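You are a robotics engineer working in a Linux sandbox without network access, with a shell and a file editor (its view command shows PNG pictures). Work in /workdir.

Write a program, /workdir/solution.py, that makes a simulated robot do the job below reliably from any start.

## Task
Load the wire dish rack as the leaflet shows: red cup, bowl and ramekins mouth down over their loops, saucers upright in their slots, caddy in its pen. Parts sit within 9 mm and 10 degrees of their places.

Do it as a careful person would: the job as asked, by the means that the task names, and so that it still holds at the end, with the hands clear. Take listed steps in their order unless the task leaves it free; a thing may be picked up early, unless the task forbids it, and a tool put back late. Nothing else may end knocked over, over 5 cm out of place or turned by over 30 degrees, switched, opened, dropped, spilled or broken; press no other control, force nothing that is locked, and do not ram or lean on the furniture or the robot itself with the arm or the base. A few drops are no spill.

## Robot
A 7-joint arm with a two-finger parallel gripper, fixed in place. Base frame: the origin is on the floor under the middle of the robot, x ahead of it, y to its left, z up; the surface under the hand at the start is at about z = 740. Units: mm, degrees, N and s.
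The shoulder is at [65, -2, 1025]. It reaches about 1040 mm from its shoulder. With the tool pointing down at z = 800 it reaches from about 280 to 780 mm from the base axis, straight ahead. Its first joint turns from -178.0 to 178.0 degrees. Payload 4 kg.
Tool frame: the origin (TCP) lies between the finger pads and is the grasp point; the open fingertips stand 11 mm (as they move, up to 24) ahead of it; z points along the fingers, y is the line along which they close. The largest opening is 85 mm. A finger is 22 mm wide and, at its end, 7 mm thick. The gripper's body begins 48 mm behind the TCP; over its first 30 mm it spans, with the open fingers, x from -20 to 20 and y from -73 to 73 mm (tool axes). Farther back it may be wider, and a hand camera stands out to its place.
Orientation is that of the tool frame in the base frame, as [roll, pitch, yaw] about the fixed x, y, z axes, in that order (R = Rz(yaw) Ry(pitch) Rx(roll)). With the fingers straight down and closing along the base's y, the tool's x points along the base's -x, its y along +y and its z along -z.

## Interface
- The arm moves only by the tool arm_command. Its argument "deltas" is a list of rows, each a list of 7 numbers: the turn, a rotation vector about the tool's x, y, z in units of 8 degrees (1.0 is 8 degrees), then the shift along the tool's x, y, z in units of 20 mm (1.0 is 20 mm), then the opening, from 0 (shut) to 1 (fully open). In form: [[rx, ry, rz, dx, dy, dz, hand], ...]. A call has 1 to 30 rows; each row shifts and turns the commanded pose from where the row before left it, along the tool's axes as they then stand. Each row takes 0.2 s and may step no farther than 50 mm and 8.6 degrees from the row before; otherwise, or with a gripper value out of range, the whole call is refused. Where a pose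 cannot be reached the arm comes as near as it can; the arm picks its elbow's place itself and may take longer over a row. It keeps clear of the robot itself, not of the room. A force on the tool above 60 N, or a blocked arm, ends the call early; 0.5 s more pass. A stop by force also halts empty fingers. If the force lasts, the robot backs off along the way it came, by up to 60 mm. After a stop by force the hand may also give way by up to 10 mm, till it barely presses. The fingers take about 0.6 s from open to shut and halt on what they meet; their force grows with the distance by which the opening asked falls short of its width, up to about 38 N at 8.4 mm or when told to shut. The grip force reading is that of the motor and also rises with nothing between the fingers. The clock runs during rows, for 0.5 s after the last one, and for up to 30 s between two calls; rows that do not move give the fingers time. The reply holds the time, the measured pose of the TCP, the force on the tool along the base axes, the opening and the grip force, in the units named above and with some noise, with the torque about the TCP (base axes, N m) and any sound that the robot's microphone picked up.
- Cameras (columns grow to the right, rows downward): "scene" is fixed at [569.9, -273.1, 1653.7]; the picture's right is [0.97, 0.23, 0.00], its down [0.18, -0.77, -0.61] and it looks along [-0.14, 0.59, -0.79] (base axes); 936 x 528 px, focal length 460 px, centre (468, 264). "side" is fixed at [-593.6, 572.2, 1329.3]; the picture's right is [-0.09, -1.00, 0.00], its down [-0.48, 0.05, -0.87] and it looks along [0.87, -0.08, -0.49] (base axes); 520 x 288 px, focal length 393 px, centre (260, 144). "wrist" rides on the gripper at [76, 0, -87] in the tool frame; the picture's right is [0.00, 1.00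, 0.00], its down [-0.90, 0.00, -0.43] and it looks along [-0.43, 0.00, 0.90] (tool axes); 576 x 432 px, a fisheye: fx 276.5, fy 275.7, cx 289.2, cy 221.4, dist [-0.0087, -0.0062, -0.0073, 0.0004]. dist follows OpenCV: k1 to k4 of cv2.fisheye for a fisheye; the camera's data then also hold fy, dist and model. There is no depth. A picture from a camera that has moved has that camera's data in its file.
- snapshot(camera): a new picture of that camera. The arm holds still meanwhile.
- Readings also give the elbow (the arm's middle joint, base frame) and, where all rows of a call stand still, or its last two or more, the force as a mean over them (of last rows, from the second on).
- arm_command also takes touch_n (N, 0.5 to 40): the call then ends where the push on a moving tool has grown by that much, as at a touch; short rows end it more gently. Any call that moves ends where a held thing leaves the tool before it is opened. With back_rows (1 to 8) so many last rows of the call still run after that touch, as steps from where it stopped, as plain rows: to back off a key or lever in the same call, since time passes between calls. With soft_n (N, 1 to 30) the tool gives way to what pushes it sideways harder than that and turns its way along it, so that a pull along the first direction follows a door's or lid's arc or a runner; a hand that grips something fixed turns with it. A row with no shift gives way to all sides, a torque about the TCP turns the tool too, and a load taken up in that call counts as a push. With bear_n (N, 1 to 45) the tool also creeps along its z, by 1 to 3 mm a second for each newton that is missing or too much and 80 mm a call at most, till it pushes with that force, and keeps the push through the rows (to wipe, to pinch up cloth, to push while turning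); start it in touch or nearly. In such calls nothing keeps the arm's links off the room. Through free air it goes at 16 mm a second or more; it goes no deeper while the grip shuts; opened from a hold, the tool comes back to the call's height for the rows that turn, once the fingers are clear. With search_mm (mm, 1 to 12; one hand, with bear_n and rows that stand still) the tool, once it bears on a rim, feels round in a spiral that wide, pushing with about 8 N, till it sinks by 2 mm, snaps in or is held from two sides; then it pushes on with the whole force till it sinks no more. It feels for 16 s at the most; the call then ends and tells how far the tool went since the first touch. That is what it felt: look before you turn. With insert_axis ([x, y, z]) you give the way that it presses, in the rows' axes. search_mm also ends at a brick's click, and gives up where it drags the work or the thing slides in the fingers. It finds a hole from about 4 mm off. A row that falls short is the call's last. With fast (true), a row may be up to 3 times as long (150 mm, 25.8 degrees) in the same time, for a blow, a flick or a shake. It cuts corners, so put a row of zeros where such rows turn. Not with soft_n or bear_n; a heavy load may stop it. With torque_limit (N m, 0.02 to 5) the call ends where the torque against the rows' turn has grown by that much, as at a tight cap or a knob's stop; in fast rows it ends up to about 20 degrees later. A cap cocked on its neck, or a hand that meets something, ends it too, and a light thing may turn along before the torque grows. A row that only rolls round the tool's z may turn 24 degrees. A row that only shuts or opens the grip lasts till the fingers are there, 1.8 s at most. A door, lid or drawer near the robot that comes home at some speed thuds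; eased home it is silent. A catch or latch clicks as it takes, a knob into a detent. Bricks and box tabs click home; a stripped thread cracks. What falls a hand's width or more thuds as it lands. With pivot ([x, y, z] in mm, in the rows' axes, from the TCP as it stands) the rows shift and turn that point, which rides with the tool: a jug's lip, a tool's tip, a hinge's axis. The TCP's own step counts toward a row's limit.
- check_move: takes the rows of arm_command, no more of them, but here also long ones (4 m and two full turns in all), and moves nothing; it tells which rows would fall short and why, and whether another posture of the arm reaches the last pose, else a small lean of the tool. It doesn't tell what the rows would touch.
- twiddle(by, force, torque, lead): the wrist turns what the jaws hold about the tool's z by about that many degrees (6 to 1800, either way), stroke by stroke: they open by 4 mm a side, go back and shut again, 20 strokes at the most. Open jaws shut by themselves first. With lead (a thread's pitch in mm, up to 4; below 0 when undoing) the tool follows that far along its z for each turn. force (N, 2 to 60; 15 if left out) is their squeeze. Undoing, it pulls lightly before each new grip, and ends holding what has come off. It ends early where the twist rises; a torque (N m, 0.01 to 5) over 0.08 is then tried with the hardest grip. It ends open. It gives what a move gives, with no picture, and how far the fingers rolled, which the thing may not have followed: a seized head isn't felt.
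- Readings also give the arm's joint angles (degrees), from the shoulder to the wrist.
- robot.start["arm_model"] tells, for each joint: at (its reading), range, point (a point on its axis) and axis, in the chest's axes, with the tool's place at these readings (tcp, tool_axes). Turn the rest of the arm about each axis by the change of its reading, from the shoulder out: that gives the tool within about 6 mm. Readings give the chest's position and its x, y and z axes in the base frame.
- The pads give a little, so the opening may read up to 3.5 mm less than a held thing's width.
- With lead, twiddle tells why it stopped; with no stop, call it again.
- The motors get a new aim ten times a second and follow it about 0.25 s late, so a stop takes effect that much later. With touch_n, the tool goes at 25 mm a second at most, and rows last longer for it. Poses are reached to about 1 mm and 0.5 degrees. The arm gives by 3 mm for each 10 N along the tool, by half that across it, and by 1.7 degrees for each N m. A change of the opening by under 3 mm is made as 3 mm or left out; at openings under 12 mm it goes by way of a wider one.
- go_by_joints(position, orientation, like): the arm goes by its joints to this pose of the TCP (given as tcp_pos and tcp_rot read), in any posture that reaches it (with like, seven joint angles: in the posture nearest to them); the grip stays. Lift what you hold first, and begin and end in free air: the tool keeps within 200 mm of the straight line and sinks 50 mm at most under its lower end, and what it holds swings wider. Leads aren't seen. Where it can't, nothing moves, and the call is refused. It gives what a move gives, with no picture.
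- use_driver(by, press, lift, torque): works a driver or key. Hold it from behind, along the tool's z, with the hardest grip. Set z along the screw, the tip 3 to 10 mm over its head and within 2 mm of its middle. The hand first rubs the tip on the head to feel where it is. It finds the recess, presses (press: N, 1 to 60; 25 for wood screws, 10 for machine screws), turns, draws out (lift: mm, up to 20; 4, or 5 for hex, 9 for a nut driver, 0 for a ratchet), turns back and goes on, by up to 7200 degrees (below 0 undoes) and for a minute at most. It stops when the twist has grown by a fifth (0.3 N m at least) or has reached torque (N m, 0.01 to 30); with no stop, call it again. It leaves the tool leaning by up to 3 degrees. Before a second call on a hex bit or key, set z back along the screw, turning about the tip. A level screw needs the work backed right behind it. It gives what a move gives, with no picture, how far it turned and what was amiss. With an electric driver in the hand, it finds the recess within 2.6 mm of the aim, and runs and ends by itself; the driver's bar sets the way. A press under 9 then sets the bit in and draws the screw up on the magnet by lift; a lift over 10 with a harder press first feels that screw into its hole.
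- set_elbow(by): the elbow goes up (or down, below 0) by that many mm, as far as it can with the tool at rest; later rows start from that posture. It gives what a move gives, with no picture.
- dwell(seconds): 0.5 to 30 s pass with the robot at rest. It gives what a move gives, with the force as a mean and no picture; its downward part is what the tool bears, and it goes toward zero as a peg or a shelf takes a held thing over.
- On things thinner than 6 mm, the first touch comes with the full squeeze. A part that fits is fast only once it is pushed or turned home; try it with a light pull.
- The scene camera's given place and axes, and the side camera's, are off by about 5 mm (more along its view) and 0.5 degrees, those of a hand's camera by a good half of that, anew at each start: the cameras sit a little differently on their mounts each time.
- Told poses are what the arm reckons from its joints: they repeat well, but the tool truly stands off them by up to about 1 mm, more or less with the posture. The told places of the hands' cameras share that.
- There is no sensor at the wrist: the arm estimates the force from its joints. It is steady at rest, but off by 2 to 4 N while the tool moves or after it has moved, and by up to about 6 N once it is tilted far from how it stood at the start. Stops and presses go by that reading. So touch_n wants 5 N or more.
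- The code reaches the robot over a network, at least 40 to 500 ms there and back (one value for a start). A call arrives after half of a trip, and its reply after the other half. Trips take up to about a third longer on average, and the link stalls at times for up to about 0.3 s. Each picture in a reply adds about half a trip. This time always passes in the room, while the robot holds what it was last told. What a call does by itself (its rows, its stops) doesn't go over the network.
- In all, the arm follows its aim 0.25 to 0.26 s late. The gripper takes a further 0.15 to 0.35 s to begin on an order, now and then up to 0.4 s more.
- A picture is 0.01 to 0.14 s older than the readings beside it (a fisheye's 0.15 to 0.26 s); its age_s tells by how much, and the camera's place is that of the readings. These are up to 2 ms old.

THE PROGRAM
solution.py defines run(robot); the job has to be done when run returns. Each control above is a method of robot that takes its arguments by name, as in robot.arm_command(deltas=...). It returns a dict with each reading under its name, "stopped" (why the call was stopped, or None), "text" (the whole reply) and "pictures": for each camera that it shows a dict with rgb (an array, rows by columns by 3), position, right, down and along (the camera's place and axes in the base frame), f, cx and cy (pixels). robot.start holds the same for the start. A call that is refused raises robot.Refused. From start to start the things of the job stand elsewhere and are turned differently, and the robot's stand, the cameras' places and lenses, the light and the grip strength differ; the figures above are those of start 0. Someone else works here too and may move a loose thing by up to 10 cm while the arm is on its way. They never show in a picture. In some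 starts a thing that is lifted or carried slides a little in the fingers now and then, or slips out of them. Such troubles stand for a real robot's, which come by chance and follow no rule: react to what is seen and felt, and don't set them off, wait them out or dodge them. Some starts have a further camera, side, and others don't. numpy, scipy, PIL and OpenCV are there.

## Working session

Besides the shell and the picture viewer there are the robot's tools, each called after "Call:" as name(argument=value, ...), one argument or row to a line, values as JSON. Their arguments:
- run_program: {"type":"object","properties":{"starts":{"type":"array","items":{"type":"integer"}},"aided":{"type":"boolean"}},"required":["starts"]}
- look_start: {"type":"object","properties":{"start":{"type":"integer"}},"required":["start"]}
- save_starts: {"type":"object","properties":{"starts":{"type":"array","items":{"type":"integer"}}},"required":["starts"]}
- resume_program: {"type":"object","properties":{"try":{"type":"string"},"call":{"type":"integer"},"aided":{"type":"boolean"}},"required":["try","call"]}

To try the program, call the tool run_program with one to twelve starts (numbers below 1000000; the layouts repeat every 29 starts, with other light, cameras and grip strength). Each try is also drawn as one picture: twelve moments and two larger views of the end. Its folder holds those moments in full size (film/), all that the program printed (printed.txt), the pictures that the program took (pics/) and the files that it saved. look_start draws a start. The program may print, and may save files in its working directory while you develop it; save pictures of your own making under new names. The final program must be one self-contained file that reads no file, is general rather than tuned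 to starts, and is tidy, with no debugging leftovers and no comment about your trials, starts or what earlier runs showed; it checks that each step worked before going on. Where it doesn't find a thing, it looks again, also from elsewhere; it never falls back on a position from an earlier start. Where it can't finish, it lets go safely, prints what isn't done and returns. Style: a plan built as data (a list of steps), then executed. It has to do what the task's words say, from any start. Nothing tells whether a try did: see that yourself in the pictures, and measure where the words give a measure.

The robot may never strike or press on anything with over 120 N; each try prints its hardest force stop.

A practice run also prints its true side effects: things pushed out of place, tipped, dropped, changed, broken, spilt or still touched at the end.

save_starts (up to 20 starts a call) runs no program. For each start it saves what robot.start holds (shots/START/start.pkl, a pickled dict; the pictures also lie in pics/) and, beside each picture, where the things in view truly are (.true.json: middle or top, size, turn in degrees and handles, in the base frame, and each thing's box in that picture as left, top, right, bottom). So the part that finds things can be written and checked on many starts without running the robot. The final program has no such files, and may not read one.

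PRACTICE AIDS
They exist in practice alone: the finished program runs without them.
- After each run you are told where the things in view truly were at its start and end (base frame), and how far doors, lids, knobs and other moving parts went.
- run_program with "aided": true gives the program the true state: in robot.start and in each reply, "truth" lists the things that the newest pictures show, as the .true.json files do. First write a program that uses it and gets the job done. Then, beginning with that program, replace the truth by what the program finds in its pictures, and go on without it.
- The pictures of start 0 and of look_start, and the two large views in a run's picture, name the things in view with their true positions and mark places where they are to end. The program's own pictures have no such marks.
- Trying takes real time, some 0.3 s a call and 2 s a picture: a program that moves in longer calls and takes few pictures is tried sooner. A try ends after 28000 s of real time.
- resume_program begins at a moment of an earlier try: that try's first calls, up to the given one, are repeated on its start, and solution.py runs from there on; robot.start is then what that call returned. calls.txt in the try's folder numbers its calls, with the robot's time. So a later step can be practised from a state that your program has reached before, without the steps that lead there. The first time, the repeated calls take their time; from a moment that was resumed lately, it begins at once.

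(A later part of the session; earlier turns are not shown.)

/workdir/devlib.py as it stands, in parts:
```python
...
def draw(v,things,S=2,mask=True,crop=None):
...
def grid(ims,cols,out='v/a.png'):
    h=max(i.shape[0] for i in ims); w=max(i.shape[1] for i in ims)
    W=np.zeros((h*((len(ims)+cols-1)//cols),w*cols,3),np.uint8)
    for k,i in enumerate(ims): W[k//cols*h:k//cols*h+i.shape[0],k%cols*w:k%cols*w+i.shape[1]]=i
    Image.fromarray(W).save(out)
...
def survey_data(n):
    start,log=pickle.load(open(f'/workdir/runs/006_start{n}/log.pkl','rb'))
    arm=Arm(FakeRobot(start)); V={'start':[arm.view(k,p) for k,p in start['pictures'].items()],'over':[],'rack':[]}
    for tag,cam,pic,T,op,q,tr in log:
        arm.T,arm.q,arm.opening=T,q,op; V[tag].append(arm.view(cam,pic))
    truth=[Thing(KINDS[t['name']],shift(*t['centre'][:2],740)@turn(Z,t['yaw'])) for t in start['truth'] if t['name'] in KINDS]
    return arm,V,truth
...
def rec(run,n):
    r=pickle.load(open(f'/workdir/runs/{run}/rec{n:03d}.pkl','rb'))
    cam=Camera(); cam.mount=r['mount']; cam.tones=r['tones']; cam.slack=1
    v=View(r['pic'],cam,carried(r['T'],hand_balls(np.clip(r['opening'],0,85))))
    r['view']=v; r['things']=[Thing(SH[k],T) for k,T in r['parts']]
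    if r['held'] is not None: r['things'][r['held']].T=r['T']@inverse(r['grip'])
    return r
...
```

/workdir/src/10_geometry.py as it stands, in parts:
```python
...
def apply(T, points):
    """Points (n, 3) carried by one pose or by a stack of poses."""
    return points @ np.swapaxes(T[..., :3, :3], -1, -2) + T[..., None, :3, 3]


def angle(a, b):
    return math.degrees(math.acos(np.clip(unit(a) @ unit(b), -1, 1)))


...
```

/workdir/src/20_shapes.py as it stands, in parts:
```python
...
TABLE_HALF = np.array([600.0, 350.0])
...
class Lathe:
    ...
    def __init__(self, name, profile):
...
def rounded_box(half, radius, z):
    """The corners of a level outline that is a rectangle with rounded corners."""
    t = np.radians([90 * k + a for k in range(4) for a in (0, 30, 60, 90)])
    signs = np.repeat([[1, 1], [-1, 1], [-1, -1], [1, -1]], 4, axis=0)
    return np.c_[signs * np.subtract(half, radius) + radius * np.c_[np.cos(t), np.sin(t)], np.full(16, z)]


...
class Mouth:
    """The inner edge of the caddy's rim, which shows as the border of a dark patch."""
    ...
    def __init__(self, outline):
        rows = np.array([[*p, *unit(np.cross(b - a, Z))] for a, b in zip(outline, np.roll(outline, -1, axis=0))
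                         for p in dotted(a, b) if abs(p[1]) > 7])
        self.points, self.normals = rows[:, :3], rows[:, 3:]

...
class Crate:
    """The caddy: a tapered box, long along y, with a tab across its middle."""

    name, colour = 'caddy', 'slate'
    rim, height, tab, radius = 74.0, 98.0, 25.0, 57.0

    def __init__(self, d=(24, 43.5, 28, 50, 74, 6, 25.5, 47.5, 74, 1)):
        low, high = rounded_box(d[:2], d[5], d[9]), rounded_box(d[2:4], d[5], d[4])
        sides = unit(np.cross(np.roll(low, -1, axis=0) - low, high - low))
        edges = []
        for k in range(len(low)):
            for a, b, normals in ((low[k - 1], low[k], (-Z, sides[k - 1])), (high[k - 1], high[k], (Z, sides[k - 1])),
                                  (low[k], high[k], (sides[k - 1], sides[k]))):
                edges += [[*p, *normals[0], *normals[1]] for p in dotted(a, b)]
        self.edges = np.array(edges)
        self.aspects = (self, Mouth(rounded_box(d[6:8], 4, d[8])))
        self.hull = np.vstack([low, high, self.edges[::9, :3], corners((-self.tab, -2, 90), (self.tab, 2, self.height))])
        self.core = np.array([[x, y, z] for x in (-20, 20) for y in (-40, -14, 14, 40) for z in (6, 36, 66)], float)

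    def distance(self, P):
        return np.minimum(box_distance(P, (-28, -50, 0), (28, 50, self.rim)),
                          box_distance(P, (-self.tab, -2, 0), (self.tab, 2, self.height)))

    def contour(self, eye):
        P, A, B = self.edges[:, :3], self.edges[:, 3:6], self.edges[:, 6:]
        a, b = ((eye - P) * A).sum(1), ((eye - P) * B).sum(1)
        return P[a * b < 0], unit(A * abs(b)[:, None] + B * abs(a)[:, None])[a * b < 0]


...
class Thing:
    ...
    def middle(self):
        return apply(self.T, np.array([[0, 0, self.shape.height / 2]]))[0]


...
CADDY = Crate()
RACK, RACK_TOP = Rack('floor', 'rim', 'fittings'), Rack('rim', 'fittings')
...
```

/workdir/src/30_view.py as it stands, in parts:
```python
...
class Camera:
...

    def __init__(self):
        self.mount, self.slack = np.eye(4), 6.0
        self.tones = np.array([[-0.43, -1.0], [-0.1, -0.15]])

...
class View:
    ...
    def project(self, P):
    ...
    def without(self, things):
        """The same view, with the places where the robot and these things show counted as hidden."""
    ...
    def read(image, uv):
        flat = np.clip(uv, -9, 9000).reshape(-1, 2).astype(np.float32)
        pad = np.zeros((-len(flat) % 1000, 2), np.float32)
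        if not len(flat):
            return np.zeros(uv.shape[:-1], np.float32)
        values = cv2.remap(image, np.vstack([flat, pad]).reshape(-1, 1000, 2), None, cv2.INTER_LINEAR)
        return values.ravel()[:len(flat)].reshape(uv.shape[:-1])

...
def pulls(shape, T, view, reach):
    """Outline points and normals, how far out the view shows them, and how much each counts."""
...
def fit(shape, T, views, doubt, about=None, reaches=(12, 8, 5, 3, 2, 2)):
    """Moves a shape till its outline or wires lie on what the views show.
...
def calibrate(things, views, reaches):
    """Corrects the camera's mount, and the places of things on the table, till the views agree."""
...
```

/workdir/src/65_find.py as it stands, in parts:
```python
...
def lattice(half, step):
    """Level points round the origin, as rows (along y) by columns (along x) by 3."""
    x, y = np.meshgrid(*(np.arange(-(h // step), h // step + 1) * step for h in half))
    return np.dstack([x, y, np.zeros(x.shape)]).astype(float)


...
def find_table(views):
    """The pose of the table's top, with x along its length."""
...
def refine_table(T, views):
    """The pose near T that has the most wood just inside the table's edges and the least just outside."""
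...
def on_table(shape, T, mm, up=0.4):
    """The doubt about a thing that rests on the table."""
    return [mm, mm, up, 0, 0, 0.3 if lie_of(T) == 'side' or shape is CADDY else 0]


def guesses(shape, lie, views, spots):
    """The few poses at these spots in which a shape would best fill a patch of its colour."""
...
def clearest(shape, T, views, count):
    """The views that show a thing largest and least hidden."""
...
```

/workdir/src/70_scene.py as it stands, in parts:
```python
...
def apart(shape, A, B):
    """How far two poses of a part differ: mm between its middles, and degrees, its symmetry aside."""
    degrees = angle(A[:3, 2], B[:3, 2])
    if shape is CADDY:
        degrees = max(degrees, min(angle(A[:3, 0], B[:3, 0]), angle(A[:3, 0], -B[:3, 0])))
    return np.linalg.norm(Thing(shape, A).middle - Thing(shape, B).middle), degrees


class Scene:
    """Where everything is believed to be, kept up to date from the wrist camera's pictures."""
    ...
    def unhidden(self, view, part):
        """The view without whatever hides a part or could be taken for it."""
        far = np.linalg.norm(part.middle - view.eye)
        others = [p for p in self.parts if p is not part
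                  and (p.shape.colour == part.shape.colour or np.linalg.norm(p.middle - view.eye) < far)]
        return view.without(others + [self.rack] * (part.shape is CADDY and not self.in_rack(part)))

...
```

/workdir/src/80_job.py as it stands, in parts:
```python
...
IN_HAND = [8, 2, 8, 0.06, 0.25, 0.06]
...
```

View /workdir/v/a.png

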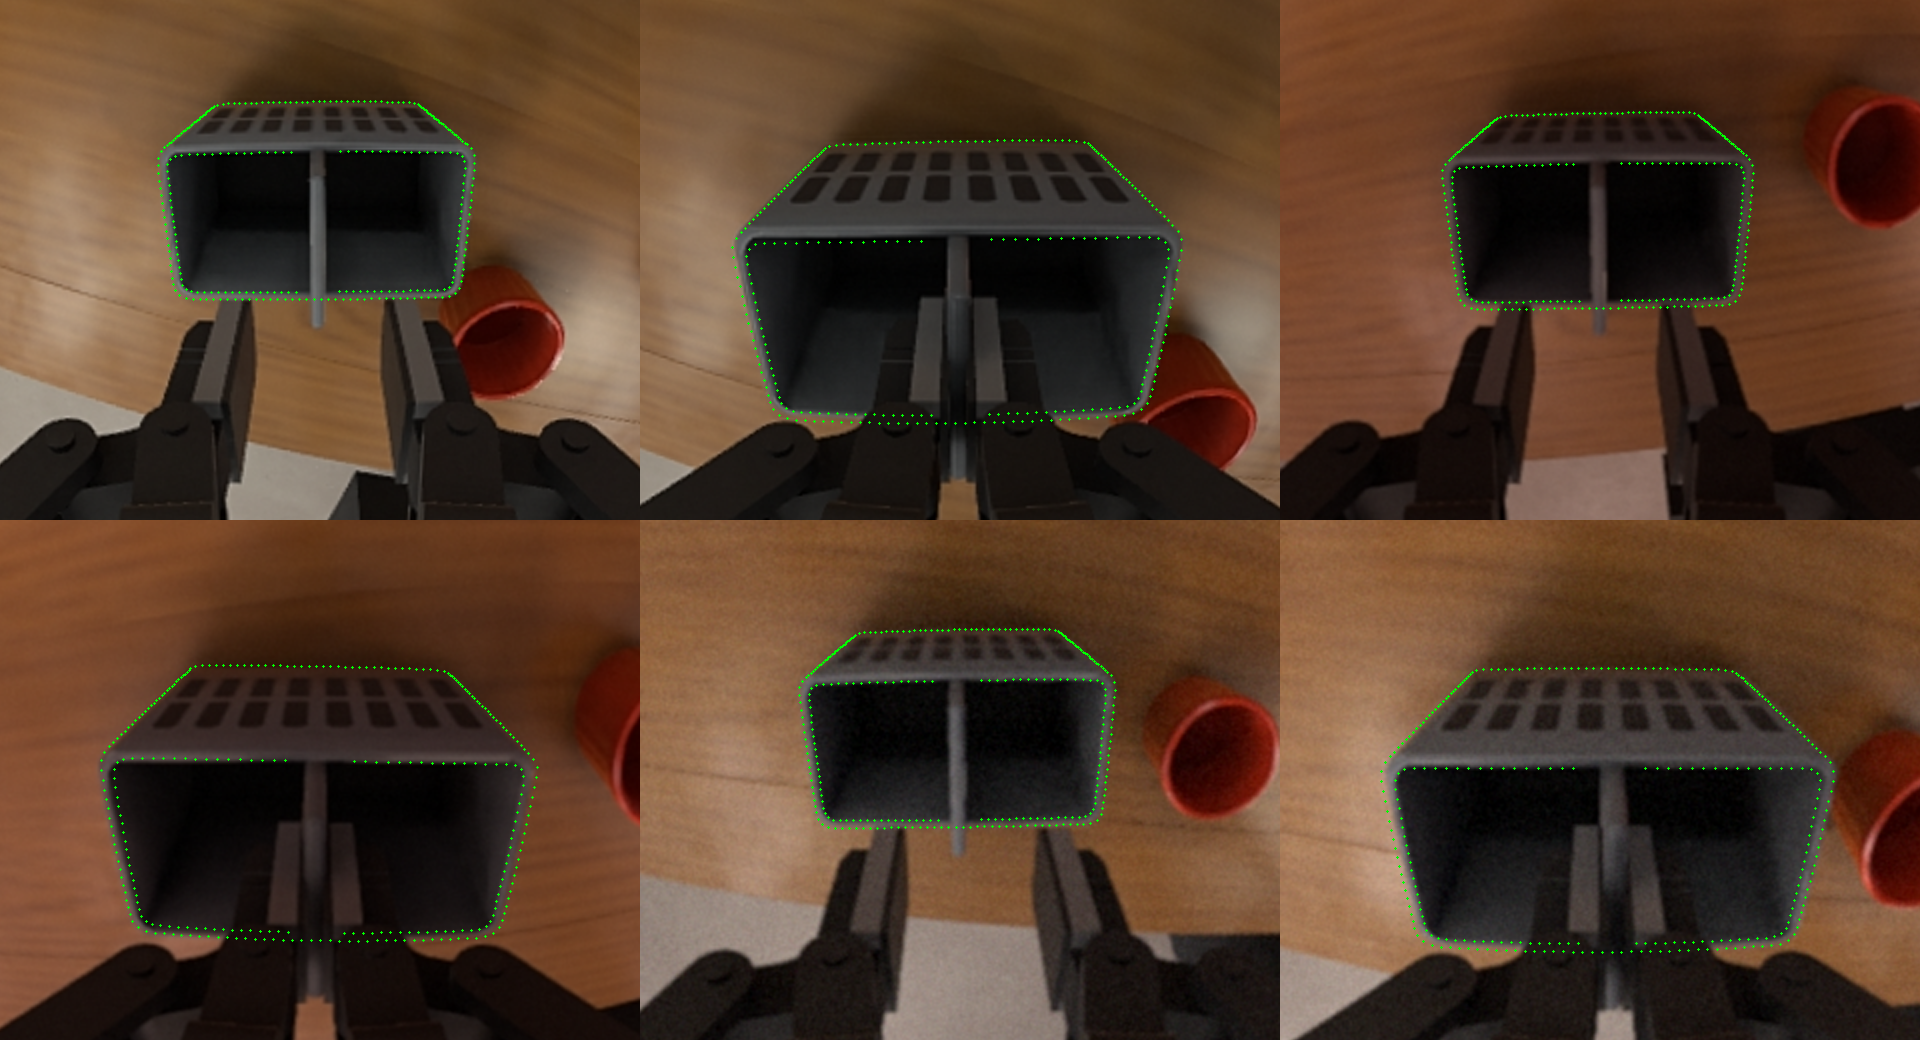

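```bash
cd /workdir && python - <<'EOF'
s=open('src/20_shapes.py').read()
s=s.replace("rim, height, tab, radius = 74.0,","rim, height, tab, radius = 74.5,")
s=s.replace("""    def __init__(self, d=(24, 43.5, 28, 50, 74, 6, 25.5, 47.5, 74, 1)):
        low, high = rounded_box(d[:2], d[5], d[9]), rounded_box(d[2:4], d[5], d[4])
""","""    def __init__(self):
        low, high = rounded_box((25.7, 47), 5, 0), rounded_box((28, 50.2), 5, self.rim)
""").replace("Mouth(rounded_box(d[6:8], 4, d[8]))","Mouth(rounded_box((25, 47.2), 4, self.rim))")
open('src/20_shapes.py','w').write(s)
EOF
cat > t5.py <<'EOF'
from devlib import *
ims=[]
for run,ns in (('007_start12',(79,81,83,85,87,91,95,98,102,105)),('007_start5',(79,83,86,88,93)),('007_start0',(79,83,85))):
  for n in ns:
    r=rec(run,n); v=r['view']; c=[t for t in r['things'] if t.shape is CADDY][0]
    sc=Scene(r['table']); sc.parts=r['things']; sc.rack=Thing(RACK,r['rack']); v=sc.unhidden(v,c)
    t=[t for t in r['truth'] if 'caddy' in t['name']][0]
    f=fit(CADDY,c.T,[v],IN_HAND,r['T']) if r['held'] is not None else fit(CADDY,c.T,[v],[5,5,5,.05,.05,.05])
    cnt=[pulls(a,f.T,v,2)[4] for a in CADDY.aspects]
    print(run,n,f'{f.support:.2f} {f.visible:.2f}',Thing(CADDY,f.T).middle-t['centre'],round(angle(f.T[:3,2],Z),1),t['tilt'],[round(c[0]/c[1],2) for c in cnt])
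EOF
python t5.py; python t1.py 0 1 4 9 14 17 22 24 28 2>&1 | cut -c1-90
```

```text
007_start12 79 0.98 1.00 [-1.78  1.2   0.53] 0.6 0 [np.float64(0.97), np.float64(1.0)]
007_start12 81 0.90 0.91 [-0.91  1.11  0.56] 0.8 0 [np.float64(0.83), np.float64(1.0)]
007_start12 83 0.92 0.79 [-0.42  1.11  0.48] 0.8 0 [np.float64(0.88), np.float64(1.0)]
007_start12 85 0.88 0.74 [0.26 1.49 0.28] 0.8 0 [np.float64(0.8), np.float64(1.0)]
007_start12 87 0.87 0.74 [-0.98  1.28  0.96] 1.2 0 [np.float64(0.78), np.float64(1.0)]
007_start12 91 0.76 0.74 [-0.12 -0.15  0.33] 4.3 3 [np.float64(0.75), np.float64(0.76)]
007_start12 95 0.62 0.75 [-0.76 -3.19 -2.76] 2.3 3 [np.float64(0.57), np.float64(0.73)]
007_start12 98 0.68 0.74 [ 0.84 -1.18  2.31] 0.4 0 [np.float64(0.64), np.float64(0.75)]
007_start12 102 0.54 1.00 [ 4.03 -3.75 14.06] 3.1 0 [np.float64(0.49), np.float64(0.7)]
007_start12 105 0.52 1.00 [ 4.54 -1.83 14.7 ] 4.0 0 [np.float64(0.39), np.float64(0.7)]
007_start5 79 0.99 1.00 [-0.12  1.38 -0.57] 0.8 0 [np.float64(0.99), np.float64(1.0)]
007_start5 83 0.86 0.78 [-0.72  0.82  0.04] 1.7 0 [np.float64(0.78), np.float64(1.0)]
007_start5 86 0.87 0.74 [-0.27  1.82  0.86] 1.6 0 [np.float64(0.8), np.float64(1.0)]
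007_start5 88 0.95 0.74 [-0.27  1.07  0.42] 1.1 0 [np.float64(0.92), np.float64(1.0)]
007_start5 93 0.73 0.74 [0.84 0.23 0.65] 2.9 4 [np.float64(0.59), np.float64(1.0)]
007_start0 79 0.98 1.00 [ 1.22 -0.68 -0.19] 1.4 0 [np.float64(0.97), np.float64(0.99)]
007_start0 83 0.93 0.77 [ 0.8  -0.87  0.2 ] 0.9 0 [np.float64(0.9), np.float64(1.0)]
007_start0 85 0.91 0.73 [ 0.65 -1.33 -0.04] 1.1 0 [np.float64(0.86), np.float64(1.0)]
== 0 [1.   1.   1.   1.   0.98 0.95 0.55] 20.3 [(7, 0.1), (7, 0.0), (7, 0.0), (7, 0.0), (7
== 1 [1.   1.   1.   1.   0.99 1.   0.87] 1.8 [(7, 0.0), (7, 0.3), (7, 0.2), (7, 0.3), (7,
== 4 [1.   1.   1.   0.99 0.95 0.96 0.88] 1.0 [(7, 0.0), (7, 0.2), (7, 0.6), (7, 0.0), (7,
== 9 [1.   0.99 1.   1.   0.97 0.99 0.74] 1.4 [(7, 0.1), (7, 0.2), (7, 0.1), (7, 0.3), (7,
== 14 [1.   1.   1.   1.   1.   0.93 0.84] 1.4 [(7, 0.0), (7, 0.0), (7, 0.0), (7, 0.0), (7
== 17 [0.99 1.   1.   1.   0.99 0.93 0.86] 0.9 [(7, 0.0), (7, 0.0), (7, 0.0), (7, 0.0), (7
== 22 [1.   1.   1.   1.   1.   0.97 0.79] 1.9 [(7, 0.1), (7, 0.0), (7, 0.0), (7, 0.1), (7
== 24 [1.   0.99 1.   1.   1.   0.99 0.96] 2.3 [(7, 0.0), (7, 0.1), (7, 0.1), (7, 0.6), (7
== 28 [1.   1.   1.   0.99 0.95 0.97 0.74] 1.0 [(7, 0.0), (7, 0.1), (7, 0.2), (7, 0.0), (7
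```

```bash
cd /workdir && cat > t7.py <<'EOF'
from devlib import *
ims=[]
for n in (0,9,28):
    arm,V,truth=survey_data(n); W=V['over'][:5]; allv=W+V['rack']
    calibrate(truth,allv,(14,10,7,5,3)); arm.cameras['wrist'].slack=1
    c=[t for t in truth if t.shape is CADDY][0]; table=refine_table(find_table(V['start']+W),W)
    vs=[v.without([t for t in truth if t is not c]) for v in allv]
    spots=apply(table,lattice(TABLE_HALF+10,8)).reshape(-1,3)
    for T in guesses(CADDY,'up',vs,spots):
        cl=clearest(CADDY,T,vs,3); f=fit(CADDY,T,cl,on_table(CADDY,T,15))
        print(n,np.round(apart(CADDY,T,c.T)),np.round(apart(CADDY,f.T,c.T),1),round(f.support,2),round(f.visible,2),len(cl))
    for v in clearest(CADDY,c.T,vs,3):
        u=v.project(c.middle[None])[0].astype(int); print('   ',u,[pulls(a,c.T,v,2)[4] for a in CADDY.aspects])
        x,y=max(0,u[0]-60),max(0,u[1]-60)
        ims.append(draw(v,[(a,c.T) for a in CADDY.aspects],4,True,(x,y,x+120,y+120)))
grid(ims,4)
EOF
python t7.py
```

```text
0 [13.  7.] [9.4 1.4] 0.61 0.97 1
0 [13.  7.] [17.5  2. ] 0.54 1.0 1
0 [20. 83.] [22.4 83.1] 0.28 1.0 1
0 [28. 53.] [27.8 55.9] 0.1 1.0 1
0 [ 3. 53.] [ 1.8 50. ] 0.21 1.0 1
    [350  41] [array([168, 177, 177]), array([ 91, 106, 106])]
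9 [8. 8.] [0.4 0.2] 0.74 0.9 2
9 [17.  8.] [18.   1.9] 0.38 1.0 1
9 [797.  82.] [794.5  76.1] 0.19 0.78 1
9 [ 1. 53.] [ 0.9 47.8] 0.24 0.88 2
9 [271.  68.] [269.7  63.3] 0.03 0.58 1
    [332 174] [array([179, 179, 179]), array([ 84, 106, 106])]
    [ 52 312] [array([ 66, 118, 177]), array([ 58, 106, 106])]
28 [7. 3.] [0.7 0.4] 0.76 0.93 3
28 [ 7. 42.] [ 4.2 39.5] 0.27 0.95 3
28 [ 6. 48.] [ 3.5 45.6] 0.26 1.0 2
28 [25. 78.] [23.4 80.6] 0.14 0.93 3
28 [23. 27.] [19.2 29.3] 0.23 0.97 3
    [303 169] [array([175, 178, 178]), array([ 96, 106, 106])]
    [249 307] [array([171, 177, 177]), array([ 75, 106, 106])]
    [ 45 305] [array([ 68, 125, 177]), array([ 30, 106, 106])]
```

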